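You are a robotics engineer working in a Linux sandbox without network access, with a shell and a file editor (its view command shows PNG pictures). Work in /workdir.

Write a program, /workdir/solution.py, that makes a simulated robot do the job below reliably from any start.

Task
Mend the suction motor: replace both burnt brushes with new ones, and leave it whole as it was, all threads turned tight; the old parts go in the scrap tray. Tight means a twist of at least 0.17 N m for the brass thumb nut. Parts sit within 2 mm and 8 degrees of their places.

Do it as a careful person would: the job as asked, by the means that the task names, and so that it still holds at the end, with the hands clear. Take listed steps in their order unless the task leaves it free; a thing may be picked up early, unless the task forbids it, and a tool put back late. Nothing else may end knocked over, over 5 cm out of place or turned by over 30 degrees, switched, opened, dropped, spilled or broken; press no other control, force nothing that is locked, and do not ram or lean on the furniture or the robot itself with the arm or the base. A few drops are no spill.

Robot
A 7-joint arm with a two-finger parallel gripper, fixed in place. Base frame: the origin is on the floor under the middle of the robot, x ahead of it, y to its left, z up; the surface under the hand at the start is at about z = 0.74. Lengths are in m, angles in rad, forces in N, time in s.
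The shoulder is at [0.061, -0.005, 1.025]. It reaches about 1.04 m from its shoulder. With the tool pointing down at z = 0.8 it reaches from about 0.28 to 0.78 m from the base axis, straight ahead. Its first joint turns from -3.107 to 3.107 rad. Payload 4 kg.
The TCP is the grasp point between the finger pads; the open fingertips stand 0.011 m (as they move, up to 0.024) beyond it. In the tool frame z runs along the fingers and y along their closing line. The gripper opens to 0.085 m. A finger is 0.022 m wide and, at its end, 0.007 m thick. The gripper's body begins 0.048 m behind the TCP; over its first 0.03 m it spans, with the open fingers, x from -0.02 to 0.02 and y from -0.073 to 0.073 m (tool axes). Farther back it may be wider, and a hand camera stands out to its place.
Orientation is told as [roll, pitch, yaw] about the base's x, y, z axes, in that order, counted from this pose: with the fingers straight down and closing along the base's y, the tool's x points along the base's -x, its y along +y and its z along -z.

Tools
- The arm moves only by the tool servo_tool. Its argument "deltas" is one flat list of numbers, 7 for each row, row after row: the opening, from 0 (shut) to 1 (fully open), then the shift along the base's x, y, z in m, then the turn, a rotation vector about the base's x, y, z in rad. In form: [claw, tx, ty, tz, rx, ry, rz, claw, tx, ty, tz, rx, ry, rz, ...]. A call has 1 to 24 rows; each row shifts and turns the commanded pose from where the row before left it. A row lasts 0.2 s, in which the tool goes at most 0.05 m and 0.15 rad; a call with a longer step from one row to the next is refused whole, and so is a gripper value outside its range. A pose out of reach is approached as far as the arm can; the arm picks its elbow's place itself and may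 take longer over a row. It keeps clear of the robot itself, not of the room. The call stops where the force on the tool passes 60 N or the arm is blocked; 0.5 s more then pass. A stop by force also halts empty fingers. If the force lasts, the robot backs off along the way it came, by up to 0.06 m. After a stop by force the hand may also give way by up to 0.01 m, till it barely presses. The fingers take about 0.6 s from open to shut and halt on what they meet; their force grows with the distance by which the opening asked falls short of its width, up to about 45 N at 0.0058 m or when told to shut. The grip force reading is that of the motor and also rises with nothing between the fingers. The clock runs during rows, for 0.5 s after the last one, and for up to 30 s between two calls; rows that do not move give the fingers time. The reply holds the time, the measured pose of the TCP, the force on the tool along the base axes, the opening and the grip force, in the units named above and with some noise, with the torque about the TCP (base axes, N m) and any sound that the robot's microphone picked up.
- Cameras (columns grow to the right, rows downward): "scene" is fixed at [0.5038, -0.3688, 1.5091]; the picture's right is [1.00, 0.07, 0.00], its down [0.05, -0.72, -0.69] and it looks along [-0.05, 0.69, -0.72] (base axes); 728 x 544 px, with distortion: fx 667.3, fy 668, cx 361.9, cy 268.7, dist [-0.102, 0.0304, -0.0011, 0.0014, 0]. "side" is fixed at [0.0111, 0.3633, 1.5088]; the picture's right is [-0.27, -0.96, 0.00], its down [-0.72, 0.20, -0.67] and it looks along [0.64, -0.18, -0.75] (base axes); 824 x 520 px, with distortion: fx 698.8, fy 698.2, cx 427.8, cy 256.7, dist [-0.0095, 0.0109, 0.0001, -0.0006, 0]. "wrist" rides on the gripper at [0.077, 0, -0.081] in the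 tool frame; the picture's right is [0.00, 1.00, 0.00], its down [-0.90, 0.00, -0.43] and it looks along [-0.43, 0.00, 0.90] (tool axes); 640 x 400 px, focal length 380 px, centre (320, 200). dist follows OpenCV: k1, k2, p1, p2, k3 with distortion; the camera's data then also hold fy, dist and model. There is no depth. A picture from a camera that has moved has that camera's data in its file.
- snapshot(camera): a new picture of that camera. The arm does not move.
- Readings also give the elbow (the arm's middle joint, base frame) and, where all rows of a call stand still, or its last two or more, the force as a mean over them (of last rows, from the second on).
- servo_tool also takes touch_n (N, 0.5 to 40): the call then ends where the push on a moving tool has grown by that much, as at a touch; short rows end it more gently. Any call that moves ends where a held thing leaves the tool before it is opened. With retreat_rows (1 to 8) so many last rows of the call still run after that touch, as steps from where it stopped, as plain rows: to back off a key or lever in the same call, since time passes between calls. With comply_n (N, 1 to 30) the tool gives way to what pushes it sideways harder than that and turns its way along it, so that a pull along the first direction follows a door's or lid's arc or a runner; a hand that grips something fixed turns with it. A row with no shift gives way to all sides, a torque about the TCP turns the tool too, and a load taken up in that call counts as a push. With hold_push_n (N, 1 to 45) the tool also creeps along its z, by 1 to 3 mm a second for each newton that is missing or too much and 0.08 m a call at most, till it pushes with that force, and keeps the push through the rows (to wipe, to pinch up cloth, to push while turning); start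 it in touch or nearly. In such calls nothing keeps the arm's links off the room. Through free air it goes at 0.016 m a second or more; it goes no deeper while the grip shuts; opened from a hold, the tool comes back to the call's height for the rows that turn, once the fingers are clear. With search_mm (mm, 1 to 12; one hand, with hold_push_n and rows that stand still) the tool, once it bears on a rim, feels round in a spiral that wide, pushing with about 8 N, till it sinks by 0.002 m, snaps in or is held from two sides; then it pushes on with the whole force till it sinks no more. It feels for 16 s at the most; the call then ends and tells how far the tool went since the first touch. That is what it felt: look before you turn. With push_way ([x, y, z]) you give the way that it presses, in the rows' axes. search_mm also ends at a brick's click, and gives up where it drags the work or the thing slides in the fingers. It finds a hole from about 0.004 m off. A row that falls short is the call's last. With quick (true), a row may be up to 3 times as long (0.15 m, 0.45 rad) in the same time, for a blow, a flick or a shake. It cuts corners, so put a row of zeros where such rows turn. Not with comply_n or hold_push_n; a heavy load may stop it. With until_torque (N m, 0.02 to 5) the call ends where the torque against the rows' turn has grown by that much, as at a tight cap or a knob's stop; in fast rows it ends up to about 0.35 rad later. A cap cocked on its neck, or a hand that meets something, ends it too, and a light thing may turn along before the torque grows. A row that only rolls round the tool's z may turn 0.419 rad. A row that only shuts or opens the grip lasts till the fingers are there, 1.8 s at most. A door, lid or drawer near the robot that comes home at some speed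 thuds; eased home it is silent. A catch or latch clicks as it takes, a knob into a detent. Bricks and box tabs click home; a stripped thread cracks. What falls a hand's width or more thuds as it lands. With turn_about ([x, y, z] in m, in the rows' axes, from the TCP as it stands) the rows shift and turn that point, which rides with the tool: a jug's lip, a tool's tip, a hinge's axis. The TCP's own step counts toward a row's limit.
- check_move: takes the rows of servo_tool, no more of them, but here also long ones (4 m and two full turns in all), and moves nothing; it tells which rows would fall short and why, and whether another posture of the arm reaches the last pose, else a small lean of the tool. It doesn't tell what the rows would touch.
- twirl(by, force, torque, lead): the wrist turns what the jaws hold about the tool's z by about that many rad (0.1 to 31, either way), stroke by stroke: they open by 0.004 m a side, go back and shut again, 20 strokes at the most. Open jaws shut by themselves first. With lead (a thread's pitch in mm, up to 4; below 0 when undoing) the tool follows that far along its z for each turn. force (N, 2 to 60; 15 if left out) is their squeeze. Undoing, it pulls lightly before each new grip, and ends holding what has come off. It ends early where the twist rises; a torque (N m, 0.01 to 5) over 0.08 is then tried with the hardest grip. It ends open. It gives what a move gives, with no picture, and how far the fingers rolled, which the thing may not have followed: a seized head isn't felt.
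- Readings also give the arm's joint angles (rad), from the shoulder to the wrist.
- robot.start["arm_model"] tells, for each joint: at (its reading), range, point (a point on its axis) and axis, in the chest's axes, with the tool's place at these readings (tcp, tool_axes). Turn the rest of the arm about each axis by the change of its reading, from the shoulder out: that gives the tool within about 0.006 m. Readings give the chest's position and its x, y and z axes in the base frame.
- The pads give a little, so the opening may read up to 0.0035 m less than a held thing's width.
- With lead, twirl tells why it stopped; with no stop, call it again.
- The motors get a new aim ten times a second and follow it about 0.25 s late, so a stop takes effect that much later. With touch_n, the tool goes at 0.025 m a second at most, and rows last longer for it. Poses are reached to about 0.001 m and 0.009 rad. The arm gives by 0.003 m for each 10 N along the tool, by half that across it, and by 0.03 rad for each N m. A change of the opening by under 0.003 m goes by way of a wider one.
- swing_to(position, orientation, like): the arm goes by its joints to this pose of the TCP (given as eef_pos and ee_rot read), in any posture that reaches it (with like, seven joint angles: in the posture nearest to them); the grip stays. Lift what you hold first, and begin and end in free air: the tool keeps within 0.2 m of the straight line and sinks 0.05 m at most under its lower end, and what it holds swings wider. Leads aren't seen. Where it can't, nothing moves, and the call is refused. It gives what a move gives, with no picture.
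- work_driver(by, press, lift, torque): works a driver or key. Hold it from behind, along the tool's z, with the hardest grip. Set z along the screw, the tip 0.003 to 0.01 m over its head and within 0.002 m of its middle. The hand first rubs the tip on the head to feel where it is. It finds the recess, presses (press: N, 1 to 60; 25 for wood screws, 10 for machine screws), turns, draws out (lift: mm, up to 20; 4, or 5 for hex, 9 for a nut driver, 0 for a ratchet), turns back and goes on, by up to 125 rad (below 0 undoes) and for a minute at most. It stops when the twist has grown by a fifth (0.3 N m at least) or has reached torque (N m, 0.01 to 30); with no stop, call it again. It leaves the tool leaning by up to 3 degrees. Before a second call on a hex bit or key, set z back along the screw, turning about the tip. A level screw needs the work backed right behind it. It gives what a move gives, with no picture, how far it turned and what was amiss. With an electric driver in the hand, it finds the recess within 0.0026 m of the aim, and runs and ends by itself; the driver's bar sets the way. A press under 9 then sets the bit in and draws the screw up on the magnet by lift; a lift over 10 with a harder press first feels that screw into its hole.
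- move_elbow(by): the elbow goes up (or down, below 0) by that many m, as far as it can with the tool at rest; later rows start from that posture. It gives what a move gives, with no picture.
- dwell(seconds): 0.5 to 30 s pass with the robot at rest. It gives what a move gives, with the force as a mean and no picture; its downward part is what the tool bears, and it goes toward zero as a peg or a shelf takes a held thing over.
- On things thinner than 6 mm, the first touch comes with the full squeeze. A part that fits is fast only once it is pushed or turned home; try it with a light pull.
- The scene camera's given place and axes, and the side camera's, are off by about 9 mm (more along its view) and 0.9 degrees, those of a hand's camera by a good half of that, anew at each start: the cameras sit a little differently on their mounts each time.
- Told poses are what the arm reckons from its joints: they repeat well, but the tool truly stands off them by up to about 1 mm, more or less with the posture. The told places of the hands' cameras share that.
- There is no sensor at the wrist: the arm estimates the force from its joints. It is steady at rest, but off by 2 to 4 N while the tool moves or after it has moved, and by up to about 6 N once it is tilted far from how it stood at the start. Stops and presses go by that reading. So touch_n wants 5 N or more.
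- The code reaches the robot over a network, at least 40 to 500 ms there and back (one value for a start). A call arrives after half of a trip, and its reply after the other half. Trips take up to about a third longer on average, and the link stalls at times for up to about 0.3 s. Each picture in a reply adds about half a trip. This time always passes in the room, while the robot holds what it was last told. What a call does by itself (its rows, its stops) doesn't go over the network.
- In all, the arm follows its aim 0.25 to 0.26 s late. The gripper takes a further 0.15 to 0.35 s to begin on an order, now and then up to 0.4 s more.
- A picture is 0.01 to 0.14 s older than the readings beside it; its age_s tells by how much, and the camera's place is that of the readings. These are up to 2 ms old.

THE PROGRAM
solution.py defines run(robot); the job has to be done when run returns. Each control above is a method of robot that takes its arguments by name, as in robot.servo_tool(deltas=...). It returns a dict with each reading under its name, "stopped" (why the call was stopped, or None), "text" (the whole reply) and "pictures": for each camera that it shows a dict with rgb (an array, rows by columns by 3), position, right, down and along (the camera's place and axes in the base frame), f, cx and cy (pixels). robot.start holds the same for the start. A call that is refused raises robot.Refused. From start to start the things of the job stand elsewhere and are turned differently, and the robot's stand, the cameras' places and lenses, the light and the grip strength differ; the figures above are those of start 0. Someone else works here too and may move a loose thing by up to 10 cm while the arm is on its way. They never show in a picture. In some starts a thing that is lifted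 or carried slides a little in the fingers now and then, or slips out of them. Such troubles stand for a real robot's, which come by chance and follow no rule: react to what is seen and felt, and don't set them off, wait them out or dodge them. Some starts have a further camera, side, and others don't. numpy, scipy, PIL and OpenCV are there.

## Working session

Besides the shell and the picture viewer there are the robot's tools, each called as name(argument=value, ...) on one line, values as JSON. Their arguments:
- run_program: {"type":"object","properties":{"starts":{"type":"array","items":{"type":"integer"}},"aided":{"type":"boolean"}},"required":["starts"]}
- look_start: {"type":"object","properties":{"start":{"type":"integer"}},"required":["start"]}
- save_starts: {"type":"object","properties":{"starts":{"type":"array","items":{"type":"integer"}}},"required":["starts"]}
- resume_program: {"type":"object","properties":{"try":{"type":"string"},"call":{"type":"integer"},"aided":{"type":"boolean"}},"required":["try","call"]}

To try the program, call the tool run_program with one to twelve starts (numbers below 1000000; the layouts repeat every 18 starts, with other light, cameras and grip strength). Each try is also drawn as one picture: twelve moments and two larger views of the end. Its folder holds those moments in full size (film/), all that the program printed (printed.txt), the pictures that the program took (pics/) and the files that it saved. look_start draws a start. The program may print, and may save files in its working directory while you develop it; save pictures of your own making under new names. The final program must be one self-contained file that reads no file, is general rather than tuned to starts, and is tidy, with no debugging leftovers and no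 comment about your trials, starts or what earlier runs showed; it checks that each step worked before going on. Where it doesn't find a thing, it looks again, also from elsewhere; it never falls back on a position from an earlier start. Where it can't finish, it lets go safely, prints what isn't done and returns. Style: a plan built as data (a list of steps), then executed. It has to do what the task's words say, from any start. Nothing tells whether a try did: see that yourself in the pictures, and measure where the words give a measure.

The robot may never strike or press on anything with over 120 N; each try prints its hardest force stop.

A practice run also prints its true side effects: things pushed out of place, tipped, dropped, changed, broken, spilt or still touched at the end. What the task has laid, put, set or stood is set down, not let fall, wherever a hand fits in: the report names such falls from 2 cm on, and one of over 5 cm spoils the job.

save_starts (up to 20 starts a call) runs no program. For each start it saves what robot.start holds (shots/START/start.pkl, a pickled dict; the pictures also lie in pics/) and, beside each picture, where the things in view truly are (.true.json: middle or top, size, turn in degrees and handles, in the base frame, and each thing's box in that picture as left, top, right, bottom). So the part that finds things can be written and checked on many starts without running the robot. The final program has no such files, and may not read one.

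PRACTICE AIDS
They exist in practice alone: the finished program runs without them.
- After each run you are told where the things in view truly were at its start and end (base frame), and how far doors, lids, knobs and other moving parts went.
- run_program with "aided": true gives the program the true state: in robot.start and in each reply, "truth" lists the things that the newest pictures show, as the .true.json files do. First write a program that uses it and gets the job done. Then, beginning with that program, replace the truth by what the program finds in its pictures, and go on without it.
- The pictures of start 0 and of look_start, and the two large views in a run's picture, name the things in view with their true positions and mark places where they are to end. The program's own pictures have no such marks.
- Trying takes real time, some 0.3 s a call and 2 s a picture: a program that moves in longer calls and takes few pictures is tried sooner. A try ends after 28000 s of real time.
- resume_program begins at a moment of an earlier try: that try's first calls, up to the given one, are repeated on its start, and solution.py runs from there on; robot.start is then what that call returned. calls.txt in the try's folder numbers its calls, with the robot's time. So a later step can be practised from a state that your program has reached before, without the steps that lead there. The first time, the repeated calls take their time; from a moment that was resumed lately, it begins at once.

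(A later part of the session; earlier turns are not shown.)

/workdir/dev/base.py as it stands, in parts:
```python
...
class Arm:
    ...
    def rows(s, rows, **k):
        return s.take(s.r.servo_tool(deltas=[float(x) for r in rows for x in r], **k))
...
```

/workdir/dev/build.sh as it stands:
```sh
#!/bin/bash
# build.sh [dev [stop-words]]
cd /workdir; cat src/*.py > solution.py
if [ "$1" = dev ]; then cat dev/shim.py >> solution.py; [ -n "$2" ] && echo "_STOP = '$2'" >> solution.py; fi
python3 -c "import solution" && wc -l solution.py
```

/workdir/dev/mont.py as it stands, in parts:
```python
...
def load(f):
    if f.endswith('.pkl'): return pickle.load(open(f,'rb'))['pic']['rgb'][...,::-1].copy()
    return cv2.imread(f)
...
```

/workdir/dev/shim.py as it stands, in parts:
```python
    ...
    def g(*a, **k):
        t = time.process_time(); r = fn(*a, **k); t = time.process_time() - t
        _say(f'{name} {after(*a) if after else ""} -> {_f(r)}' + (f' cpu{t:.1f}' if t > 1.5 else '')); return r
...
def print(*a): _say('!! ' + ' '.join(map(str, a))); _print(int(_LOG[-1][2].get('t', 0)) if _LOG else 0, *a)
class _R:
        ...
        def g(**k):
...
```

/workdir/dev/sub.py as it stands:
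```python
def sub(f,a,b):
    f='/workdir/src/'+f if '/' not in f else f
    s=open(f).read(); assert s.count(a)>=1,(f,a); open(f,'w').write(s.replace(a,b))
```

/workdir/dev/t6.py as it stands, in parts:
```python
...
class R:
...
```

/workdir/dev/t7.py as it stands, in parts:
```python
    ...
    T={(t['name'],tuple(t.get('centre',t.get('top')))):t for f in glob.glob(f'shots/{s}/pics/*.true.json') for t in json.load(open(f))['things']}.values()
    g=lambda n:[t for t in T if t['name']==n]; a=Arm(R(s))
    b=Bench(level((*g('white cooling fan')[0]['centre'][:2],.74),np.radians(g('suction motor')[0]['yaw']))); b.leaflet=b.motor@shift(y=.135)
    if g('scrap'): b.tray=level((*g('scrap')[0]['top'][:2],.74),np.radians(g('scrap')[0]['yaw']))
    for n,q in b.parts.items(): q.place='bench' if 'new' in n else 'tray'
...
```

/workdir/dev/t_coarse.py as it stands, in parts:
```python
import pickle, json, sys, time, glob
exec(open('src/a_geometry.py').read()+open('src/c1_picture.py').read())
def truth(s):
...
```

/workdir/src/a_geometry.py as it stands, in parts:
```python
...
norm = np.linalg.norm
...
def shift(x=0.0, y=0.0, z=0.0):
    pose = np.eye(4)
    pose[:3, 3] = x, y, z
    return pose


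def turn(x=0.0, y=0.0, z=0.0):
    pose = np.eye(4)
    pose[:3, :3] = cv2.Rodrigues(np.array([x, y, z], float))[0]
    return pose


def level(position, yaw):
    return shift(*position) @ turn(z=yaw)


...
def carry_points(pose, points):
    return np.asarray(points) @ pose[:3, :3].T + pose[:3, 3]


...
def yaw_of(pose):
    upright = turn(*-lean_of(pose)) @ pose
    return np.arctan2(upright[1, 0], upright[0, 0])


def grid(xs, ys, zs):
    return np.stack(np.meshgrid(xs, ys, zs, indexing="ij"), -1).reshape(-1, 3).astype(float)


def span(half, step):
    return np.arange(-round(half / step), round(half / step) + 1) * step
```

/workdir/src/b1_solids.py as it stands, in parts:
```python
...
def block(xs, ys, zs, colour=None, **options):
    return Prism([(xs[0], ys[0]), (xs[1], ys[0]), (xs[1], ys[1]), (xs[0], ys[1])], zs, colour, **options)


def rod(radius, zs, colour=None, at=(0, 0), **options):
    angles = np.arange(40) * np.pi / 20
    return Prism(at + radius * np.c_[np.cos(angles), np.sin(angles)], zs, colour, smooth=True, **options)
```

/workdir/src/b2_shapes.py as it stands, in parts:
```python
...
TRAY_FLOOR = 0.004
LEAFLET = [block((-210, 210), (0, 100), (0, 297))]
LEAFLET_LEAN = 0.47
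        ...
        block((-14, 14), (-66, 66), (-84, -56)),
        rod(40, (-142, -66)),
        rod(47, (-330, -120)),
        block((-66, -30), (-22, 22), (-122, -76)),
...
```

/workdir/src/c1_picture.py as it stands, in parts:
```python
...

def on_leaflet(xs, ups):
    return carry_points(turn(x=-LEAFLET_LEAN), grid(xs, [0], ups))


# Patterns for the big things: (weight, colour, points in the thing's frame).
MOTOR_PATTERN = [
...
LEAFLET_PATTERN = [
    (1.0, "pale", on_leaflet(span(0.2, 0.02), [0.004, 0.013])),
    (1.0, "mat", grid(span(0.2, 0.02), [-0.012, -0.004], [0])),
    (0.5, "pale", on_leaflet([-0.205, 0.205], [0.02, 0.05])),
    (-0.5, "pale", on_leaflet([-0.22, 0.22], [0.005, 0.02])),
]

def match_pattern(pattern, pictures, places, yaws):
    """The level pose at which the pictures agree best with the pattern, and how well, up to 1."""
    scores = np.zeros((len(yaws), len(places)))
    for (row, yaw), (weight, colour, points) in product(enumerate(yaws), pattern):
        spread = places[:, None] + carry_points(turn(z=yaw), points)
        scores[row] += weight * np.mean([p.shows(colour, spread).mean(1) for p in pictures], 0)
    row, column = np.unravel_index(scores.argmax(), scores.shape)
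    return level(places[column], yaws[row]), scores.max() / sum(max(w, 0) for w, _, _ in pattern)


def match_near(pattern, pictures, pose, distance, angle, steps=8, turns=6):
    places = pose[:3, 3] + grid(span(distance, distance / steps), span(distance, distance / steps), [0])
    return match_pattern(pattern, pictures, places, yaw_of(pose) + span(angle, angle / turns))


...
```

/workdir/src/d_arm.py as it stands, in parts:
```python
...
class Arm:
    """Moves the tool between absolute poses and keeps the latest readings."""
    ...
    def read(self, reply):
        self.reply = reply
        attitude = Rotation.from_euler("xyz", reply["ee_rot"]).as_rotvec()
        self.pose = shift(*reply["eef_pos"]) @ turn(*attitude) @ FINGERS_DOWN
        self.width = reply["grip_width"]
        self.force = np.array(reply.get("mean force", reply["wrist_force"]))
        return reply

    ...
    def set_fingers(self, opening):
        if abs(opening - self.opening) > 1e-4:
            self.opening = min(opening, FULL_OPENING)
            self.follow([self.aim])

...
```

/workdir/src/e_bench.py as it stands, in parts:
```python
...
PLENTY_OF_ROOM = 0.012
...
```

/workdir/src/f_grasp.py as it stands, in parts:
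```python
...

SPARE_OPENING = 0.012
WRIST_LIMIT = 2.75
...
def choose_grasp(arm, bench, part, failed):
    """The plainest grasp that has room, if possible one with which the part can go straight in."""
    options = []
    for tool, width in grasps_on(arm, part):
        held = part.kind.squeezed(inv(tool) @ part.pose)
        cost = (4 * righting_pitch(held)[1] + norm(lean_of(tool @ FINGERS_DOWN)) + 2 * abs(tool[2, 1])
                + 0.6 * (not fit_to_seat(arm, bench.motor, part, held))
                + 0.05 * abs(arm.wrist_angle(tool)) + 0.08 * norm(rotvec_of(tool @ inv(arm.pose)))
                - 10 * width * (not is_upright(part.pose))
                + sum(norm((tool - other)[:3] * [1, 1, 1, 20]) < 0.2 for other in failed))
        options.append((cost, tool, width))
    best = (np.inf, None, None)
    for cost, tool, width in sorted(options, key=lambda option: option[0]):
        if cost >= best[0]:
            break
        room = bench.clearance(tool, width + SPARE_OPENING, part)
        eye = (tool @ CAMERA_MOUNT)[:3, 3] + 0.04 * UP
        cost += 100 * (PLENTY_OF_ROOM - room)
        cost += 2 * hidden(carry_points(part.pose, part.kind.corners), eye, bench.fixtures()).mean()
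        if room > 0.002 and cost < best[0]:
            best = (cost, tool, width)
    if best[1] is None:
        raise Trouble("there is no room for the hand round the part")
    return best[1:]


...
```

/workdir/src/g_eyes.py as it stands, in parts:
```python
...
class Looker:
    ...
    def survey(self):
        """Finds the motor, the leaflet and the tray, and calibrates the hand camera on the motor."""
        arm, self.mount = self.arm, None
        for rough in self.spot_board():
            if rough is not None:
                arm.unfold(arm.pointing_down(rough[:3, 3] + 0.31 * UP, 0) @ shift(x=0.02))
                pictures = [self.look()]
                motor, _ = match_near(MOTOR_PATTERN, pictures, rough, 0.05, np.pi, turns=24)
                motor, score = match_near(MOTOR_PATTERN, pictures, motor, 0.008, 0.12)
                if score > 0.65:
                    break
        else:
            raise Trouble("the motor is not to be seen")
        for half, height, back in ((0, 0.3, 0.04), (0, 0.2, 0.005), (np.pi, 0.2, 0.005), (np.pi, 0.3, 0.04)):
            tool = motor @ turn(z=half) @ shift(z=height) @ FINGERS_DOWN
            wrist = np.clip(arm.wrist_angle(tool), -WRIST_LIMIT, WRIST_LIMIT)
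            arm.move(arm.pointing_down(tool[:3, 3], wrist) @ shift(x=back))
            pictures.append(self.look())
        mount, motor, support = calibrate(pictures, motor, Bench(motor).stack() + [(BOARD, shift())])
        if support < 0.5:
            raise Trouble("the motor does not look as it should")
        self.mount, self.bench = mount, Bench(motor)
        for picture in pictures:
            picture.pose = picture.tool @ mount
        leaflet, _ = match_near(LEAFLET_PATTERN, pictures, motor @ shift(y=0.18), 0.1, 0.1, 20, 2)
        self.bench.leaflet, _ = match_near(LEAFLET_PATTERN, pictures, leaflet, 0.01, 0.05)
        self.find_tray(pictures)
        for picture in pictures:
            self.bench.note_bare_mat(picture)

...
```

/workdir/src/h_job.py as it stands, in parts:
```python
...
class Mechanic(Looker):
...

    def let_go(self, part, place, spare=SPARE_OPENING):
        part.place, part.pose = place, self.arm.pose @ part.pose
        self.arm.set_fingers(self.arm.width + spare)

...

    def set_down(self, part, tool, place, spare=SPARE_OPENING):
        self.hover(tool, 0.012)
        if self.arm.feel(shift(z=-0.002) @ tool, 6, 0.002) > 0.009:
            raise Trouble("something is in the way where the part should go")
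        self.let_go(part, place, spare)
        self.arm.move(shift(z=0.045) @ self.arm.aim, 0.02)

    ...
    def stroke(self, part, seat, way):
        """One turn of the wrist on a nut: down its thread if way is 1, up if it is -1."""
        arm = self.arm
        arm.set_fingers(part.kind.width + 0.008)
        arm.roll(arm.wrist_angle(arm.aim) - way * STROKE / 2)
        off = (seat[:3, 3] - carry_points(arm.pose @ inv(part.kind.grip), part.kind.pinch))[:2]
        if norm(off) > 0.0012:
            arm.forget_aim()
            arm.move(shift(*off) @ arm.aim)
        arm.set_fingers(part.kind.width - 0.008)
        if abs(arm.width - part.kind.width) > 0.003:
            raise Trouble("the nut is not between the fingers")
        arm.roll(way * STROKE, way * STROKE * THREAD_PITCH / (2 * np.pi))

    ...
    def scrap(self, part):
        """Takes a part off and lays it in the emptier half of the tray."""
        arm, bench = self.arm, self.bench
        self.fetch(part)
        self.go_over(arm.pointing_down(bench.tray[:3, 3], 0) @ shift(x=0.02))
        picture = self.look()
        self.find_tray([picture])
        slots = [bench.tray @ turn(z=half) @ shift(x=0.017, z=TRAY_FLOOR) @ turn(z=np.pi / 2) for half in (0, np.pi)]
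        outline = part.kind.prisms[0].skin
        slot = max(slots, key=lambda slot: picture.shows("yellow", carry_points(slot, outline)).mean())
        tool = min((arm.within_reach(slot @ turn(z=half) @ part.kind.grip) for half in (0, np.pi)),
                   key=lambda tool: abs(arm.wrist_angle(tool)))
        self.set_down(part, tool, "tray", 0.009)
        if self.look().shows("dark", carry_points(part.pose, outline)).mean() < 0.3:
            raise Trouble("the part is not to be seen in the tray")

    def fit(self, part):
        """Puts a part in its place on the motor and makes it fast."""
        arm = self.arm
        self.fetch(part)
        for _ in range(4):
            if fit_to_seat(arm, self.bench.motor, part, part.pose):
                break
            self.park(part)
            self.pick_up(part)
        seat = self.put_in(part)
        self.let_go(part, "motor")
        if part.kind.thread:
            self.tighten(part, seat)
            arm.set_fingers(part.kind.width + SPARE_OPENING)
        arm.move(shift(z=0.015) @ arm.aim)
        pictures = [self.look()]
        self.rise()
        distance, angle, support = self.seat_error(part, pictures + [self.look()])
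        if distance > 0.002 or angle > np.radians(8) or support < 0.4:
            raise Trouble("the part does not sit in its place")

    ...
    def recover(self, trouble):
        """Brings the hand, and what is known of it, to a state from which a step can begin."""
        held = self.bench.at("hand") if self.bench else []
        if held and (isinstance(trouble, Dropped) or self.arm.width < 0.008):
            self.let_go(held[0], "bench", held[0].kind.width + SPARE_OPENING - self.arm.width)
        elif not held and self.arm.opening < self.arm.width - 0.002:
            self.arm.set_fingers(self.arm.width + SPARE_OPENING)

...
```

View /workdir/dev/v.jpg

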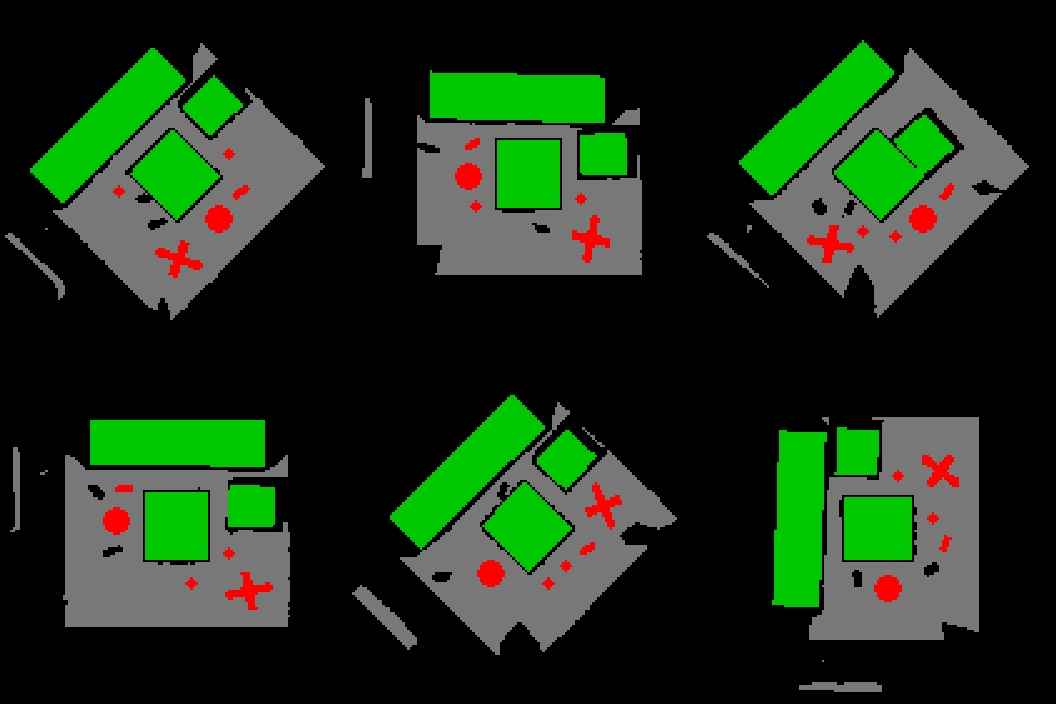

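```bash
cd /workdir; python3 - <<'E'
exec(open('dev/sub.py').read())
sub('b2_shapes.py','        rod(40, (-142, -66)),\n','        rod(33, (-92, -77)),\n        rod(40, (-142, -88)),\n')
sub('f_grasp.py','cost += 100 * (PLENTY_OF_ROOM - room)','cost += 150 * max(0.009 - room, 0)')
sub('c1_picture.py','''    row, column = np.unravel_index(scores.argmax(), scores.shape)
    return level(places[column], yaws[row]), scores''','''    rows, columns = np.nonzero(scores > scores.max() - 0.03)
    best = np.c_[places[columns], 0.05 * yaws[rows]]
    middle = norm(best - np.median(best, 0), axis=1).argmin()
    return level(places[columns[middle]], yaws[rows[middle]]), scores''')
sub('dev/t7.py',"g('white cooling fan')[0]['centre'][:2]","np.mean([t['centre'][:2] for t in T if 'fan' in t['name'] or 'bracket' in t['name']],0)")
E
python3 dev/t7.py; python3 dev/t6.py | head -6; python3 -c "
import json,glob
print({t['name'] for f in glob.glob('shots/*/pics/*.true.json') for t in json.load(open(f))['things']})"
```

```text
0 w14 pitch0 lean6 room8 q1.0 direct 0.1s | w14 pitch0 lean6 room2 q0.9 direct 0.6s
1 w36 pitch0 lean0 room10 q1.3 RELAY 0.1s | w36 pitch-12 lean6 room11 q0.8 RELAY 0.3s
2 w14 pitch0 lean0 room12 q0.7 direct 0.1s | w14 pitch0 lean0 room12 q2.0 direct 0.1s
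0 6s [534.95 237.62] -44.9 tray [704.2  150.37] 132.8 leaf [-28.37 144.71] -0.0 0.57
11 6s [ 497.18 -109.76] -89.8 tray [ 550.93 -289.76] 90.0 leaf [-28.93 131.35] -1.9 0.62
14 6s [641.   344.47] -44.9 tray [718.   241.47] 45.7 leaf [ -2.7  149.07] 0.0 0.57
2 6s [ 496.75 -159.85] -90.0 tray [ 551.75 -338.6 ] 92.9 leaf [  0.   148.75] 0.5 0.57
3 6s [534.83 379.94] -44.7 tray [699.58 289.69] 135.7 leaf [ -8.15 143.8 ] -0.0 0.5
4 6s [210.06 497.06] -0.2 tray [393.81 552.56] 178.6 leaf [-76.12 141.  ] -1.0 0.51
{'scrap', 'brass thumb nut', 'white cooling fan', 'blue carbon brush', 'end bracket', 'motor leaflet', 'valet caddy', 'burnt brush', 'suction motor', 'scrap tray'}Traceback (most recent call last):
  File "/workdir/dev/t7.py", line 7, in <module>
    b=Bench(level((*np.mean([t['centre'][:2] for t in T if 'fan' in t['name'] or 'bracket' in t['name']],0),.74),np.radians(g('suction motor')[0]['yaw']))); b.leaflet=b.motor@shift(y=.135)
                                                                                                                            ~~~~~~~~~~~~~~~~~~^^^
IndexError: list index out of range
```

```bash
cd /workdir; python3 - <<'E'
exec(open('dev/sub.py').read())
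sub('f_grasp.py','SPARE_OPENING = 0.012','SPARE_OPENING = 0.009')
sub('h_job.py','self.set_down(part, tool, "tray", 0.009)','self.set_down(part, tool, "tray")')
sub('h_job.py','def set_down(self, part, tool, place, spare=SPARE_OPENING):','def set_down(self, part, tool, place):')
sub('h_job.py','self.let_go(part, place, spare)','self.let_go(part, place)')
sub('h_job.py','def let_go(self, part, place, spare=SPARE_OPENING):','def let_go(self, part, place):')
sub('h_job.py','self.arm.set_fingers(self.arm.width + spare)','self.arm.set_fingers(max(self.arm.width, part.kind.width) + SPARE_OPENING)')
sub('h_job.py','self.let_go(held[0], "bench", held[0].kind.width + SPARE_OPENING - self.arm.width)','self.let_go(held[0], "bench")')
sub('h_job.py','part.kind.width + 0.008','part.kind.width + SPARE_OPENING')
sub('b2_shapes.py','block((-210, 210), (0, 100)','block((-250, 250), (0, 100)')
sub('c1_picture.py','''    (1.0, "pale", on_leaflet(span(0.2, 0.02), [0.004, 0.013])),
    (1.0, "mat", grid(span(0.2, 0.02), [-0.012, -0.004], [0])),
    (0.5, "pale", on_leaflet([-0.205, 0.205], [0.02, 0.05])),
    (-0.5, "pale", on_leaflet([-0.22, 0.22], [0.005, 0.02])),
''','''    (1.0, "pale", carry_points(turn(x=-LEAFLET_LEAN), grid(span(0.16, 0.02), [0], [0.003, 0.013]))),
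    (1.0, "mat", grid(span(0.16, 0.02), [-0.012, -0.003], [0])),
''')
sub('c1_picture.py','''def on_leaflet(xs, ups):
    return carry_points(turn(x=-LEAFLET_LEAN), grid(xs, [0], ups))


''','')
sub('g_eyes.py','''        leaflet, _ = match_near(LEAFLET_PATTERN, pictures, motor @ shift(y=0.18), 0.1, 0.1, 20, 2)
        self.bench.leaflet, _ = match_near(LEAFLET_PATTERN, pictures, leaflet, 0.01, 0.05)
''','''        behind = carry_points(motor, grid([0], np.arange(0.09, 0.35, 0.002), [0]))
        self.bench.leaflet, _ = match_pattern(LEAFLET_PATTERN, pictures, behind, yaw_of(motor) + span(0.2, 0.01))
''')
sub('dev/t7.py',"g('suction motor')[0]['yaw']","(g('suction motor')+g('end bracket')+g('white cooling fan'))[0]['yaw']")
sub('dev/t7.py',"w+.012","w+.009"); sub('dev/t7.py',"y=.135","y=.142")
sub('dev/t7.py',"; a=Arm(R(s))\n","; a=Arm(R(s))\n    if s==3: T=list(T)+[dict(name='white cooling fan',centre=[.535,.38],yaw=-45)]\n")
E
python3 dev/t7.py; python3 dev/t6.py | head -6 | cut -d'l' -f2
```

```text
0 w14 pitch0 lean6 room8 q1.0 direct 0.1s | w14 pitch0 lean12 room4 q0.9 direct 0.5s
1 w36 pitch0 lean0 room12 q1.3 RELAY 0.1s | w36 pitch-12 lean6 room10 q0.8 RELAY 0.2s
2 w14 pitch0 lean0 room12 q0.7 direct 0.1s | w14 pitch0 lean0 room12 q2.0 direct 0.1s
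3 w36 pitch12 lean-6 room6 q0.5 RELAY 0.5s | w14 pitch0 lean0 room12 q0.4 direct 0.1s
4 w14 pitch0 lean0 room12 q1.8 direct 0.1s | w14 pitch0 lean0 room12 q0.6 direct 0.1s
5 w14 pitch0 lean0 room12 q2.3 direct 0.1s | w14 pitch0 lean0 room12 q1.0 direct 0.1s
6 w14 pitch0 lean0 room12 q0.8 direct 0.1s | w14 pitch0 lean0 room5 q0.7 direct 0.1s
7 w14 pitch0 lean0 room12 q-0.6 direct 0.1s | w14 pitch0 lean0 room12 q-1.1 direct 0.1s
8 w14 pitch0 lean0 room12 q1.1 direct 0.1s | w14 pitch0 lean0 room12 q0.5 direct 0.1s
9 w14 pitch0 lean0 room12 q-0.4 direct 0.1s | w36 pitch-25 lean0 room10 q-1.4 RELAY 0.2s
10 w14 pitch0 lean0 room12 q0.6 direct 0.1s | w14 pitch0 lean0 room12 q-1.4 direct 0.1s
11 w14 pitch0 lean0 room12 q1.0 direct 0.1s | w14 pitch0 lean0 room12 q-1.3 direct 0.1s
12 w14 pitch0 lean0 room12 q0.4 direct 0.1s | w14 pitch0 lean0 room12 q-1.0 direct 0.1s
13 w14 pitch0 lean0 room12 q1.0 direct 0.1s | w14 pitch0 lean0 room11 q-1.9 direct 0.1s
14 w14 pitch0 lean0 room12 q-0.3 direct 0.1s | w14 pitch0 lean0 room9 q2.0 direct 0.1s
15 w14 pitch0 lean0 room9 q1.3 direct 0.1s | w14 pitch0 lean0 room12 q-0.2 direct 0.1s
16 w14 pitch0 lean0 room8 q-1.5 direct 0.1s | w14 pitch12 lean0 room8 q-0.1 RELAY 0.1s
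17 w14 pitch0 lean0 room12 q0.7 direct 0.1s | w14 pitch0 lean6 room4 q1.6 direct 0.2s
eaf [  0. 146.] -0.0 0.68
eaf [  0. 132.] -1.7 0.71
eaf [ -0. 150.] 0.0 0.73
eaf [  0. 148.] 0.0 0.71
eaf [  0. 144.] -0.6 0.61
eaf [ -0. 138.] -1.7 0.67
```

```bash
cd /workdir; dev/build.sh dev
```

```text
1496 solution.py
```

run_program(starts=[20,21,32,23], aided=true)

```text
start 20: the program ran to its end; ended at 1110 s after 498 calls; force stops 0; side effects: none; picture: runs/017_start20/film.png
truly, at the start (base frame, m): blue carbon brush middle [0.581, 0.021, 0.748], turned 44.0 degrees; blue carbon brush middle [0.445, -0.015, 0.748], turned 112.0 degrees; end bracket middle [0.497, -0.16, 0.86], turned -90.0 degrees; brass thumb nut middle [0.543, -0.16, 0.869], turned -90.0 degrees; brass thumb nut middle [0.451, -0.16, 0.869], turned -90.0 degrees; white cooling fan middle [0.497, -0.16, 0.883], turned -90.0 degrees; burnt brush middle [0.497, -0.193, 0.842], turned -90.0 degrees; burnt brush middle [0.497, -0.128, 0.842], turned 90.0 degrees; scrap top [0.552, -0.345, 0.744], turned -90.0 degrees; valet caddy middle [0.492, 0.24, 0.756], turned -90.0 degrees
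truly, at the end (base frame, m): blue carbon brush middle [0.496, -0.13, 0.842], turned 91.0 degrees; blue carbon brush middle [0.497, -0.191, 0.842], turned -89.0 degrees; end bracket middle [0.497, -0.161, 0.86], turned -90.0 degrees; brass thumb nut middle [0.454, -0.288, 0.754], turned -134.0 degrees; brass thumb nut middle [0.45, -0.161, 0.875], turned 108.0 degrees; white cooling fan middle [0.515, -0.016, 0.752], turned -65.0 degrees; burnt brush middle [0.554, -0.329, 0.752], turned 0.0 degrees; burnt brush middle [0.553, -0.363, 0.752], turned 180.0 degrees; scrap top [0.552, -0.345, 0.744], turned -90.0 degrees; suction motor middle [0.506, -0.161, 0.818], turned -89.0 degrees; motor leaflet middle [0.741, -0.16, 0.873], turned -90.0 degrees; scrap tray middle [0.552, -0.345, 0.754], turned -90.0 degrees
669 Trouble with 'screw the first thumb nut tight': the wrist was stopped: out of reach
670 Trouble with 'screw the first thumb nut tight': the arm was stopped on its way: out of reach
671 Trouble with 'screw the first thumb nut tight': the arm was stopped on its way: out of reach
805 Trouble with 'screw the first thumb nut tight': the part slipped out of the fingers
959 Trouble with 'screw the first thumb nut tight': the part slipped out of the fingers
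1108 Trouble with 'screw the first thumb nut tight': the part slipped out of the fingers
1109 Not done: screw the first thumb nut tight; screw the second thumb nut tight; push the fan home

start 21: the program ran to its end; ended at 1120 s after 486 calls; force stops 0; side effects: mo nut1 is still touched; picture: runs/017_start21/film.png
truly, at the start (base frame, m): blue carbon brush middle [0.623, 0.441, 0.748], turned 158.0 degrees; blue carbon brush middle [0.426, 0.579, 0.748], turned 80.0 degrees; end bracket middle [0.535, 0.38, 0.86], turned -45.0 degrees; brass thumb nut middle [0.568, 0.412, 0.869], turned -45.0 degrees; brass thumb nut middle [0.503, 0.347, 0.869], turned -45.0 degrees; white cooling fan middle [0.535, 0.38, 0.883], turned -45.0 degrees; burnt brush middle [0.558, 0.357, 0.842], turned -45.0 degrees; burnt brush middle [0.512, 0.403, 0.842], turned 135.0 degrees; scrap top [0.705, 0.288, 0.744], turned -45.0 degrees; suction motor middle [0.542, 0.387, 0.818], turned -45.0 degrees
truly, at the end (base frame, m): blue carbon brush middle [0.513, 0.402, 0.842], turned 135.0 degrees; blue carbon brush middle [0.557, 0.358, 0.842], turned -45.0 degrees; end bracket middle [0.534, 0.381, 0.86], turned -46.0 degrees; brass thumb nut middle [0.589, 0.258, 0.754], turned -97.0 degrees; brass thumb nut middle [0.437, 0.353, 0.77], turned 104.0 degrees; white cooling fan middle [0.44, 0.482, 0.752], turned -11.0 degrees; burnt brush middle [0.694, 0.301, 0.752], turned 44.0 degrees; burnt brush middle [0.721, 0.278, 0.752], turned -136.0 degrees; scrap top [0.705, 0.288, 0.744], turned -45.0 degrees; suction motor middle [0.541, 0.387, 0.818], turned -45.0 degrees; scrap tray middle [0.705, 0.288, 0.754], turned -45.0 degrees; motor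 leaflet middle [0.696, 0.557, 0.873], turned -45.0 degrees; valet caddy middle [0.249, 0.659, 0.756], turned -45.0 degrees
211 Trouble with 'undo the first thumb nut': the part slipped out of the fingers
212 Trouble with 'undo the first thumb nut': the part slipped out of the fingers
376 Trouble with 'undo the first thumb nut': the part slipped out of the fingers
701 Trouble with 'undo the second thumb nut': the part slipped out of the fingers
1103 Trouble with 'screw the first thumb nut tight': the part slipped out of the fingers
1119 Trouble with 'screw the first thumb nut tight': there is no free spot on the bench
1119 Trouble with 'screw the first thumb nut tight': there is no free spot on the bench
1119 Trouble with 'screw the first thumb nut tight': there is no free spot on the bench
1119 Trouble with 'screw the first thumb nut tight': there is no free spot on the bench
1119 Trouble with 'screw the first thumb nut tight': there is no free spot on the bench
1119 Trouble with 'let go safely': there is no free spot on the bench
1119 Trouble with 'let go safely': there is no free spot on the bench
1119 Trouble with 'let go safely': there is no free spot on the bench
1119 Trouble with 'let go safely': there is no free spot on the bench
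1119 Trouble with 'let go safely': there is no free spot on the bench
1119 Trouble with 'let go safely': there is no free spot on the bench
1119 Not done: screw the first thumb nut tight; screw the second thumb nut tight; push the fan home

start 32: the program ran to its end; ended at 939 s after 335 calls; force stops 0; side effects: none; picture: runs/017_start32/film.png
truly, at the start (base frame, m): blue carbon brush middle [0.57, 0.485, 0.748], turned 28.0 degrees; blue carbon brush middle [0.569, 0.417, 0.748], turned 153.0 degrees; end bracket middle [0.641, 0.344, 0.86], turned -45.0 degrees; brass thumb nut middle [0.674, 0.377, 0.869], turned -45.0 degrees; brass thumb nut middle [0.609, 0.312, 0.869], turned -45.0 degrees; white cooling fan middle [0.641, 0.344, 0.883], turned -45.0 degrees; burnt brush middle [0.664, 0.321, 0.842], turned -45.0 degrees; burnt brush middle [0.618, 0.368, 0.842], turned 135.0 degrees; scrap top [0.718, 0.241, 0.744], turned -134.0 degrees
truly, at the end (base frame, m): blue carbon brush middle [0.57, 0.485, 0.748], turned 28.0 degrees; blue carbon brush middle [0.569, 0.417, 0.748], turned 153.0 degrees; end bracket middle [0.641, 0.344, 0.86], turned -45.0 degrees; brass thumb nut middle [0.673, 0.377, 0.869], turned -44.0 degrees; brass thumb nut middle [0.609, 0.311, 0.875], turned -160.0 degrees; white cooling fan middle [0.539, 0.241, 0.752], turned -36.0 degrees; burnt brush middle [0.664, 0.322, 0.842], turned -45.0 degrees; burnt brush middle [0.618, 0.367, 0.842], turned 135.0 degrees; scrap top [0.718, 0.241, 0.744], turned -134.0 degrees; suction motor middle [0.648, 0.351, 0.818], turned -45.0 degrees; scrap tray middle [0.718, 0.241, 0.754], turned -134.0 degrees; motor leaflet middle [0.814, 0.517,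 0.873], turned -45.0 degrees
229 Trouble with 'undo the first thumb nut': the nut is not between the fingers
392 Trouble with 'undo the first thumb nut': the part slipped out of the fingers
568 Trouble with 'undo the first thumb nut': the nut is not between the fingers
569 Trouble with 'undo the first thumb nut': the part slipped out of the fingers
753 Trouble with 'undo the first thumb nut': the part slipped out of the fingers
937 Trouble with 'undo the first thumb nut': the part slipped out of the fingers
939 Not done: undo the first thumb nut; undo the second thumb nut; lift the end bracket off; lay the first burnt brush in the scrap tray; lay the second burnt brush in the scrap tray; fit the first new brush, its carbon toward the shaft; fit the second new brush, its carbon toward the shaft; put the end bracket back; screw the first thumb nut tight; screw the second thumb nut tight; push the fan home

start 23: the program ran to its end; ended at 1387 s after 631 calls; force stops 0; side effects: none; picture: runs/017_start23/film.png
truly, at the start (base frame, m): blue carbon brush middle [0.399, 0.329, 0.748], turned 176.0 degrees; blue carbon brush middle [0.444, 0.56, 0.748], turned -68.0 degrees; end bracket middle [0.535, 0.38, 0.86], turned -45.0 degrees; brass thumb nut middle [0.568, 0.412, 0.869], turned -45.0 degrees; brass thumb nut middle [0.503, 0.347, 0.869], turned -45.0 degrees; white cooling fan middle [0.535, 0.38, 0.883], turned -45.0 degrees; burnt brush middle [0.558, 0.357, 0.842], turned -45.0 degrees; burnt brush middle [0.512, 0.403, 0.842], turned 135.0 degrees; scrap top [0.705, 0.288, 0.744], turned -45.0 degrees
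truly, at the end (base frame, m): blue carbon brush middle [0.558, 0.358, 0.842], turned -44.0 degrees; blue carbon brush middle [0.513, 0.401, 0.842], turned 136.0 degrees; end bracket middle [0.536, 0.38, 0.86], turned -44.0 degrees; brass thumb nut middle [0.588, 0.257, 0.754], turned 94.0 degrees; brass thumb nut middle [0.503, 0.346, 0.875], turned 85.0 degrees; white cooling fan middle [0.433, 0.476, 0.752], turned -11.0 degrees; burnt brush middle [0.694, 0.3, 0.752], turned 43.0 degrees; burnt brush middle [0.719, 0.277, 0.752], turned -137.0 degrees; scrap top [0.705, 0.288, 0.744], turned -45.0 degrees; suction motor middle [0.542, 0.386, 0.818], turned -44.0 degrees; motor leaflet middle [0.713, 0.523, 0.873], turned -47.0 degrees; scrap tray middle [0.705, 0.288, 0.754], turned -45.0 degrees
189 Trouble with 'undo the first thumb nut': the part slipped out of the fingers
339 Trouble with 'undo the first thumb nut': the part slipped out of the fingers
698 Trouble with 'undo the second thumb nut': the part slipped out of the fingers
1035 Trouble with 'fit the second new brush, its carbon toward the shaft': the part does not sit in its place
1051 Trouble with 'fit the second new brush, its carbon toward the shaft': the part does not sit in its place
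1099 Trouble with 'screw the first thumb nut tight': the part is no longer where it was
1107 Trouble with 'screw the first thumb nut tight': the part is no longer where it was
1237 Trouble with 'screw the first thumb nut tight': the wrist was stopped: out of reach
1238 Trouble with 'screw the first thumb nut tight': the arm was stopped on its way: out of reach
1239 Trouble with 'screw the first thumb nut tight': the arm was stopped on its way: out of reach
1385 Trouble with 'screw the first thumb nut tight': the part slipped out of the fingers
1386 Not done: screw the first thumb nut tight; screw the second thumb nut tight; push the fan home
```

```bash
cd /workdir; cut -c1-190 runs/017_start20/trace.txt | grep -v '^.\{7\}pic#' | head -48
cat > dev/calls.py <<'E'
import pickle,sys,numpy as np
np.set_printoptions(precision=2,suppress=True,linewidth=200)
L=pickle.load(open(f'/workdir/runs/{sys.argv[1]}/log.pkl','rb'))['log']; t0,t1=map(float,sys.argv[2:4]); st=int(sys.argv[4]) if len(sys.argv)>4 else 1
for n,k,o,c in [l for l in L if t0<=l[2].get('t',-1)<=t1][::st]:
    d=np.reshape(k.get('deltas',[0]*7),(-1,7))
    print(c,o['t'],n[:5],len(d),f'{d[0,0]*85:.0f}',(d[:,1:4].sum(0)*1000).round(1),f'{d[:,6].sum():.2f} |',np.array(o['eef_pos'])*1000,f"w{o['grip_width']*1000:.1f}",'F',np.array(o['wrist_force']).round(0),'q',np.array(o['joint angles'])[[2,3,4,6]],f"e{o['elbow'][2]:.2f}",(o['stopped'] or '')[:45])
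E
python3 dev/calls.py 017_start20 570 660 8;  python3 dev/calls.py 017_start20 660 672
```

```text
   0.0 == find the motor and the scrap tray
  21.2 calibrate  -> <74.3 -3.4 -75.6 y90.7 l-0.0,-25.5> <497.2 -160.6 740.0 y-90.3 l0.0,0.0> 0.93 cpu4.4
  21.2 find_tray <552.2 -346.8 740.0 y87.2 l0.0,0.0> <0.0 150.0 0.0 y-0.0 l0.0,0.0> -> 
  21.2 == pull the fan off
  29.6 measure_motor  -> <497.3 -161.0 740.4 y-90.2 l0.0,0.0> 0.84
  32.4 feel <497.3 -161.0 908.9 y89.8 l0.0,0.0v><497.3 -160.7 908.4 y89.6 l0.0,0.1v>  -> 0.0006
  36.5    call 20 [0.4979, -0.16, 0.9285] heard: pop
  36.5 feel <497.3 -161.0 928.9 y89.8 l0.0,0.0v><497.9 -160.0 928.5 y89.6 l0.0,0.1v> heard: pop -> 0.0012
  36.5 measure_held  -> <-0.2 -0.0 37.2 y-180.0 l-0.2,-0.5v> 0.86
  36.5 choose_parking  -> <521.1 -16.5 777.3 y114.9 l-0.5,-0.2v>
  39.2 measure_held  -> <-0.3 -0.0 37.3 y-180.0 l-0.3,-0.7v> 0.94
  39.2 choose_parking  -> <515.1 -16.6 777.4 y114.9 l-0.5,-0.2v>
  43.1 feel <515.1 -16.6 775.4 y114.9 l-0.5,-0.2v><515.3 -16.3 777.5 y114.9 l-0.3,-0.1v>  -> 0.0021
  46.4 find_loose  -> 0.42 <653.4 -19.2 764.6 y-135.9 l-28.4,29.3v> 0.96 <515.1 -16.4 740.0 y-0.5 l0.0,0.0> 0.32 <617.7 131.0 740.0 y0.7 l0.0,0.0>
  46.4 == undo the first thumb nut
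  52.2 measure_motor  -> <497.4 -160.9 740.5 y-90.3 l0.0,0.0> 0.92
  54.9 feel <451.4 -160.6 895.5 y89.7 l0.0,0.0v><451.3 -161.0 895.4 y89.7 l0.0,0.0v>  -> 0.0004
 166.4 feel <451.4 -160.6 909.6 y-59.1 l0.0,0.0v><451.7 -160.9 914.4 y-58.9 l0.2,-0.0v>  -> 0.0048
 180.8 feel <451.4 -160.6 911.4 y-59.1 l0.0,0.0v><451.2 -160.9 909.9 y-59.0 l0.3,0.0v> stopped in row 5: the force on the tool changed by -> 0.0015
 196.7 feel <451.3 -160.3 914.7 y-59.0 l-0.3,0.0v><451.6 -159.7 912.2 y-59.1 l-0.3,-0.0v>  -> 0.0026
 212.1 feel <451.3 -160.3 914.8 y-59.0 l-0.3,0.1v><451.7 -159.7 914.2 y-58.9 l-0.5,0.0v>  -> 0.0009
 214.7 feel <451.3 -160.3 933.8 y-59.0 l-0.3,0.1v><451.5 -160.4 933.1 y-58.9 l-0.5,0.0v>  -> 0.0007
 214.7 measure_held  -> <3.4 -0.2 39.1 y0.0 l0.0,0.0v> 0.69
 214.7 choose_parking  -> <371.4 -187.9 779.1 y-90.3 l0.0,0.0v>
 217.4 measure_held  -> <2.8 -0.4 39.5 y0.0 l0.1,-0.2v> 0.70
 217.4 choose_parking  -> <371.5 -187.4 779.5 y-90.3 l0.0,0.0v>
 221.1 feel <371.5 -187.4 777.5 y-90.3 l0.0,0.0v><371.9 -187.5 783.1 y-90.2 l0.1,-0.1v> stopped in row 6: the force on the tool changed by -> 0.0056
 223.7 find_loose  -> 0.94 <372.0 -188.8 740.0 y2.5 l0.0,0.0>
 223.7 == undo the second thumb nut
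 232.3 measure_motor  -> <496.6 -161.1 740.8 y-89.7 l0.0,0.0> 0.86
 235.0 feel <542.6 -160.9 895.8 y90.3 l0.0,0.0v><542.6 -160.8 895.9 y90.1 l0.1,-0.2v>  -> 0.0001
 354.8 feel <542.3 -161.0 913.0 y-55.2 l-0.1,-0.1v><542.1 -162.3 914.5 y-55.2 l0.4,-0.1v>  -> 0.0020
 357.6 feel <542.3 -161.0 932.0 y-55.2 l-0.1,-0.1v><542.2 -161.7 933.7 y-55.2 l0.4,-0.1v>  -> 0.0018
 357.6 measure_held  -> <1.7 -0.1 39.3 y-0.0 l-0.1,0.7v> 0.68
 357.6 choose_parking  -> <454.1 -287.2 779.3 y-152.9 l-0.2,0.4v>
 362.1 measure_held  -> <1.6 -0.2 39.7 y0.0 l-0.2,1.2v> 0.76
 362.1 choose_parking  -> <454.5 -287.2 779.7 y-152.9 l-0.5,0.9v>
 366.2 feel <454.5 -287.2 777.7 y-152.9 l-0.5,0.9v><454.7 -287.2 784.0 y-152.9 l-0.5,0.8v> stopped in row 8: the force on the tool changed by -> 0.0063
 369.1 find_loose  -> 0.94 <454.2 -288.3 740.0 y-0.8 l0.0,0.0> 0.95 <371.9 -188.0 740.0 y-1.3 l0.0,0.0>
 369.1 == lift the end bracket off
 376.7 measure_motor  -> <497.3 -161.2 740.4 y-90.2 l0.0,0.0> 0.86
 379.4 feel <497.3 -161.2 882.9 y89.8 l0.0,0.0v><497.0 -161.8 883.0 y89.9 l0.1,-0.0v>  -> 0.0007
 385.5 feel <497.3 -161.2 922.9 y89.8 l0.0,0.0v><496.7 -161.4 922.8 y89.9 l0.1,-0.1v>  -> 0.0007
 385.5 measure_held  -> <-0.5 -0.0 31.5 y-179.7 l-0.0,0.8v> 0.78
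 385.5 choose_parking  -> <346.9 -287.5 771.6 y72.0 l1.0,-0.3v>
 389.3 measure_held  -> <-0.5 -0.0 31.5 y-179.8 l0.0,0.7v> 0.78
 389.3 choose_parking  -> <358.9 -305.3 771.6 y71.5 l0.5,-0.2v>
 395.4 feel <358.9 -305.3 769.6 y71.5 l0.5,-0.2v><358.8 -305.8 772.0 y71.7 l0.3,-0.2v> stopped in row 8: the force on the tool changed by -> 0.0024
302 571.6 servo 2 0 [0. 0. 0.] -0.00 | [ 450.1 -162.4  900.3] w22.3 F [ 4. -2.  6.] q [-0.24  1.82  0.14 -1.36] e1.41 
310 591.2 servo 13 32 [0. 0. 0.] 5.01 | [ 451.  -161.   894.4] w32.0 F [-2.  1. -1.] q [-1.4   1.82  0.96  1.61] e1.29 
318 616.2 servo 13 32 [0. 0. 0.] 5.00 | [ 451.7 -160.8  890.9] w31.3 F [-1.  0. -1.] q [-1.37  1.82  0.96  1.61] e1.29 
326 639.5 servo 10 32 [0. 0. 0.] 4.00 | [ 451.9 -160.9  888.8] w31.5 F [-2.  1.  0.] q [-1.45  1.82  1.02  0.56] e1.27 
327 665.2 twirl 1 0 [0 0 0] 0.00 | [ 451.  -160.6  888.5] w34.0 F [-2. -1. -2.] q [ 1.03  1.88 -0.62 -2.75] e1.37 
328 666.6 servo 1 32 [0. 0. 0.] 0.00 | [ 451.  -160.6  888.5] w32.0 F [-2. -0. -2.] q [ 1.03  1.88 -0.62 -2.75] e1.37 
329 669.3 servo 4 32 [0. 0. 0.] -1.42 | [ 450.4 -160.4  887.9] w32.0 F [-0. -0. -0.] q [ 2.12  1.89 -1.32 -3.06] e1.06 
330 670.3 servo 2 32 [ 0.   0.  72.1] 0.00 | [ 448.2 -161.1  924.1] w32.0 F [-2. -1. -2.] q [ 2.15  1.84 -1.25 -3.06] e1.09 
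331 671.2 servo 1 32 [ 0.   0.  35.9] 0.00 | [ 446.2 -161.7  947.4] w32.0 F [-1. -0. -1.] q [ 2.17  1.81 -1.21 -3.06] e1.11 
```

```bash
cd /workdir; python3 dev/calls.py 017_start20 54 100 | cut -c1-100; python3 dev/calls.py 017_start20 155 185 | cut -c1-100;  python3 dev/calls.py 017_start20 570 605| cut -c1-100
```

```text
36 54.9 servo 4 32 [  0.   -0.  -15.9] 0.00 | [ 451.3 -161.   895.4] w31.5 F [-1. -0.  1.] q [ 0.37 
37 56.2 servo 1 0 [0. 0. 0.] -0.00 | [ 451.1 -161.   895.4] w22.8 F [-2. -0.  1.] q [ 0.37  1.83 -0.
38 57.4 servo 1 32 [0. 0. 0.] -0.00 | [ 451.1 -161.   895.5] w31.5 F [-1.  0.  1.] q [ 0.37  1.83 -0
39 59.1 servo 4 32 [0. 0. 0.] -1.31 | [ 451.7 -160.6  895.6] w31.5 F [ 1.  1. -1.] q [ 1.35  1.84 -0
40 61.1 servo 1 15 [0. 0. 0.] -0.00 | [ 451.3 -160.6  895.4] w22.3 F [ 1.  1. -1.] q [ 1.35  1.84 -0
41 65.6 servo 13 15 [0.  0.  0.8] 5.00 | [ 450.9 -161.2  895.9] w22.1 F [-2.  1. -1.] q [-1.44  1.79
42 67.0 servo 1 32 [0. 0. 0.] 0.00 | [ 451.8 -160.1  897.2] w31.3 F [-1.  1. -0.] q [-1.44  1.78  0.
43 71.4 servo 13 32 [0. 0. 0.] -5.00 | [ 451.6 -159.5  896.4] w31.3 F [-2.  1.  1.] q [ 1.49  1.85 -
44 73.2 servo 1 15 [0. 0. 0.] -0.00 | [ 451.9 -160.5  897.4] w22.8 F [-2. -1.  3.] q [ 1.48  1.84 -0
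45 77.5 servo 13 15 [0.  0.  0.8] 5.00 | [ 450.8 -161.7  897.7] w22.8 F [-5.  0. -4.] q [-1.55  1.79
46 79.2 servo 1 32 [0. 0. 0.] -0.00 | [ 450.9 -162.1  897.8] w31.5 F [ 0. -1. -2.] q [-1.55  1.79  1
47 83.5 servo 13 32 [0. 0. 0.] -5.00 | [ 451.5 -160.   898.4] w31.5 F [-2. -1. -1.] q [ 1.61  1.84 -
48 85.5 servo 1 15 [0. 0. 0.] 0.00 | [ 452.  -160.7  898.6] w22.3 F [ 1. -2.  0.] q [ 1.61  1.84 -1.
49 89.9 servo 13 15 [0.  0.  0.8] 5.00 | [ 451.2 -161.2  898.7] w22.3 F [-5.  0. -4.] q [-1.45  1.78
50 91.5 servo 1 32 [0. 0. 0.] 0.00 | [ 451.2 -161.1  898.8] w31.3 F [-3. -0. -2.] q [-1.45  1.78  0.
51 95.9 servo 13 32 [0. 0. 0.] -5.00 | [ 451.5 -160.6  899.7] w31.3 F [-1. -1. -1.] q [ 1.61  1.84 -
52 97.9 servo 1 15 [0. 0. 0.] 0.00 | [ 451.2 -160.2  899.6] w22.8 F [-0.  0. -1.] q [ 1.6   1.84 -0.
71 157.9 servo 13 32 [0. 0. 0.] -5.00 | [ 451.5 -160.5  906.4] w31.5 F [-1.  0. -2.] q [ 1.56  1.83 
72 159.8 servo 1 15 [0. 0. 0.] -0.00 | [ 451.6 -160.5  906. ] w22.8 F [-2.  1. -2.] q [ 1.56  1.83 -
73 164.2 servo 13 15 [0.  0.  0.8] 5.00 | [ 451.7 -161.3  907.5] w22.8 F [-2.  1. -1.] q [-1.56  1.7
74 166.4 servo 8 15 [0. 0. 7.] -0.00 | [ 451.7 -160.9  914.4] w22.8 F [-1.  0. -1.] q [-1.57  1.76  
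75 167.3 servo 1 15 [ 0.  0. -7.] -0.00 | [ 451.3 -160.4  907.6] w22.3 F [-1. -0. -1.] q [-1.56  1.7
76 168.5 servo 1 32 [0. 0. 0.] 0.00 | [ 451.4 -160.4  907.7] w31.5 F [-0.  1. -1.] q [-1.56  1.77  1
77 172.9 servo 13 32 [0. 0. 0.] -5.00 | [ 452.1 -160.2  907.3] w31.5 F [-2.  0. -0.] q [ 1.54  1.83 
78 174.8 servo 1 15 [0. 0. 0.] -0.00 | [ 452.  -160.1  907.1] w22.8 F [-2. -0.  0.] q [ 1.53  1.83 -
79 179.2 servo 13 15 [ 0.  -0.   0.8] 5.00 | [ 450.4 -161.   909.5] w22.8 F [-5.  1.  0.] q [-1.49  
80 180.8 servo 8 15 [0. 0. 7.] 0.00 | [ 451.2 -160.9  909.9] w22.8 F [-2. -0. -1.] q [-1.49  1.77  0
81 181.7 servo 1 15 [ 0.2  0.3 -5.5] -0.00 | [ 451.3 -160.1  909.4] w22.8 F [-5.  0. 10.] q [-1.48  
82 183.7 servo 1 32 [0. 0. 0.] 0.00 | [ 451.3 -160.1  909.5] w31.3 F [-2.  1. -1.] q [-1.48  1.77  0
302 571.6 servo 2 0 [0. 0. 0.] -0.00 | [ 450.1 -162.4  900.3] w22.3 F [ 4. -2.  6.] q [-0.24  1.82  
303 572.5 servo 1 0 [ 0.   0.  -0.8] -0.00 | [ 450.  -162.3  900.2] w22.3 F [ 4. -2.  6.] q [-0.24  
304 574.2 servo 1 32 [0. 0. 0.] 0.00 | [ 450.2 -162.3  900.2] w31.5 F [-1.  1. -0.] q [-0.24  1.82  
305 578.0 servo 10 32 [0. 0. 0.] 3.72 | [ 446.  -160.6  894.6] w31.5 F [-1.  2.  0.] q [-1.63  1.83 
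306 578.9 servo 1 32 [ 5.7 -0.5  0. ] -0.00 | [ 451.1 -160.8  895.4] w31.5 F [-0. -0. -0.] q [-1.63 
307 580.8 servo 1 15 [0. 0. 0.] 0.00 | [ 450.4 -160.8  895.2] w22.8 F [-3. -1.  0.] q [-1.62  1.81  
308 585.1 servo 13 15 [ 0.  -0.  -0.8] -5.00 | [ 450.6 -161.7  895. ] w22.3 F [-6.  2. -1.] q [ 1.48
309 586.8 servo 1 32 [0. 0. 0.] -0.00 | [ 450.7 -161.9  895.2] w32.0 F [-2. -1.  0.] q [ 1.48  1.88 
310 591.2 servo 13 32 [0. 0. 0.] 5.01 | [ 451.  -161.   894.4] w32.0 F [-2.  1. -1.] q [-1.4   1.82 
311 593.1 servo 1 15 [0. 0. 0.] 0.00 | [ 450.9 -160.8  894.1] w22.8 F [-3. -1. -2.] q [-1.39  1.81  
312 597.5 servo 13 15 [ 0.  -0.  -0.8] -5.00 | [ 450.4 -159.7  893.6] w22.3 F [-5.  0.  0.] q [ 1.44
313 599.6 servo 1 32 [0. 0. 0.] -0.00 | [ 450.5 -159.6  893.7] w31.3 F [-1.  0. -0.] q [ 1.44  1.88 
314 604.2 servo 13 32 [0. 0. 0.] 5.00 | [ 451.5 -161.4  892.3] w31.3 F [-1.  0. -1.] q [-1.52  1.81 
```

```bash
cd /workdir; grep -A14 'screw the first' runs/017_start20/trace.txt | head -20 | tail -7 | cut -c1-220;  grep -E '^ 5[67].*feel' runs/017_start20/trace.txt | cut -c1-200; python3 - <<'E'
import pickle,numpy as np
L=pickle.load(open('runs/017_start20/log.pkl','rb'))['log']
for n,k,o,c in L:
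    if c in(302,305): print(c,np.round(k['deltas'][:7],6),o['text'].replace('\n',' | '))
E
for s in 21 23; do echo; grep -E 'feel_round' runs/017_start$s/trace.txt | cut -c1-200; done
```

```text
 554.0 feel <452.1 -162.5 899.5 y89.5 l0.2,-0.1v><452.0 -162.1 907.3 y89.4 l-0.0,-0.1v> stopped in row 7: the force on the tool changed by -> 0.0078
 571.6 feel_round <450.1 -162.4 900.3 y87.2 l-0.6,-0.8v>  -> 
--
 669.3 !! Trouble with 'screw the first thumb nut tight': the wrist was stopped: out of reach
 670.3    call 330 [0.4482, -0.1611, 0.9241] out of reach, approached as far as the arm can: row 2 (row 2: joint 6, 7 at its end (1 is 
 670.3 !! Trouble with 'screw the first thumb nut tight': the arm was stopped on its way: out of reach
 671.2    call 331 [0.4462, -0.1617, 0.9474] out of reach, approached as far as the arm can: row 1 (row 1: joint 6, 7 at its end (1 is 
 571.6 feel_round <450.1 -162.4 900.3 y87.2 l-0.6,-0.8v>  -> 
 572.5 feel <450.1 -162.4 899.5 y87.2 l-0.6,-0.8v><450.0 -162.3 900.2 y86.7 l-0.7,-0.9v>  -> 0.0007
302 [ 0.  0.  0.  0. -0. -0. -0.] t: 571.6 | eef_pos: [0.4501, -0.1624, 0.9003] | ee_rot: [-0.014, 0.009, 1.522] | wrist_force: [4.1, -2.4, 5.5] | mean force: [-0.05, 1.18, 5.4] | ft_torque: [-0.1, -0.29, -0.23] | grip_width: 0.0223 | finger_force: 44.8 | joint angles: [-0.569, 0.442, -0.241, 1.822, 0.14, 0.878, -1.356] | elbow: [0.2069, -0.1011, 1.406] | joints allow a turn about the tool's z of: [2.967, -5.411] | the tool went since the first touch: [-0.0012, -0.0003, -0.0008] | chest position: [0.0001, -0.0, 1.0247] | chest axes: [[1.0, 0.0, -0.0001], [0.0, 1.0, 0.0], [0.0001, 0.0, 1.0]]
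305 [ 0.371765  0.        0.        0.       -0.005045  0.003603  0.372453] t: 578.0 | eef_pos: [0.446, -0.1606, 0.8946] | ee_rot: [0.017, -0.018, -1.046] | wrist_force: [-1.0, 1.6, 0.3] | ft_torque: [-0.09, -0.34, -0.09] | grip_width: 0.0315 | finger_force: 0.0 | joint angles: [-1.183, 1.11, -1.634, 1.833, 1.131, 1.496, 1.443] | elbow: [0.19, -0.351, 1.2172] | joints allow a turn about the tool's z of: [6.283, -1.745] | chest position: [0.0, -0.0, 1.0247] | chest axes: [[1.0, 0.0, 0.0], [0.0, 1.0, 0.0], [0.0, 0.0, 1.0]]

1081.1 feel_round <534.4 380.5 887.3 y134.5 l1.0,0.6v>  -> 

1031.3 feel_round <511.4 405.1 868.9 y134.6 l-1.2,-0.5v> stopped in row 2: it sank and bears again, or is h -> 
```

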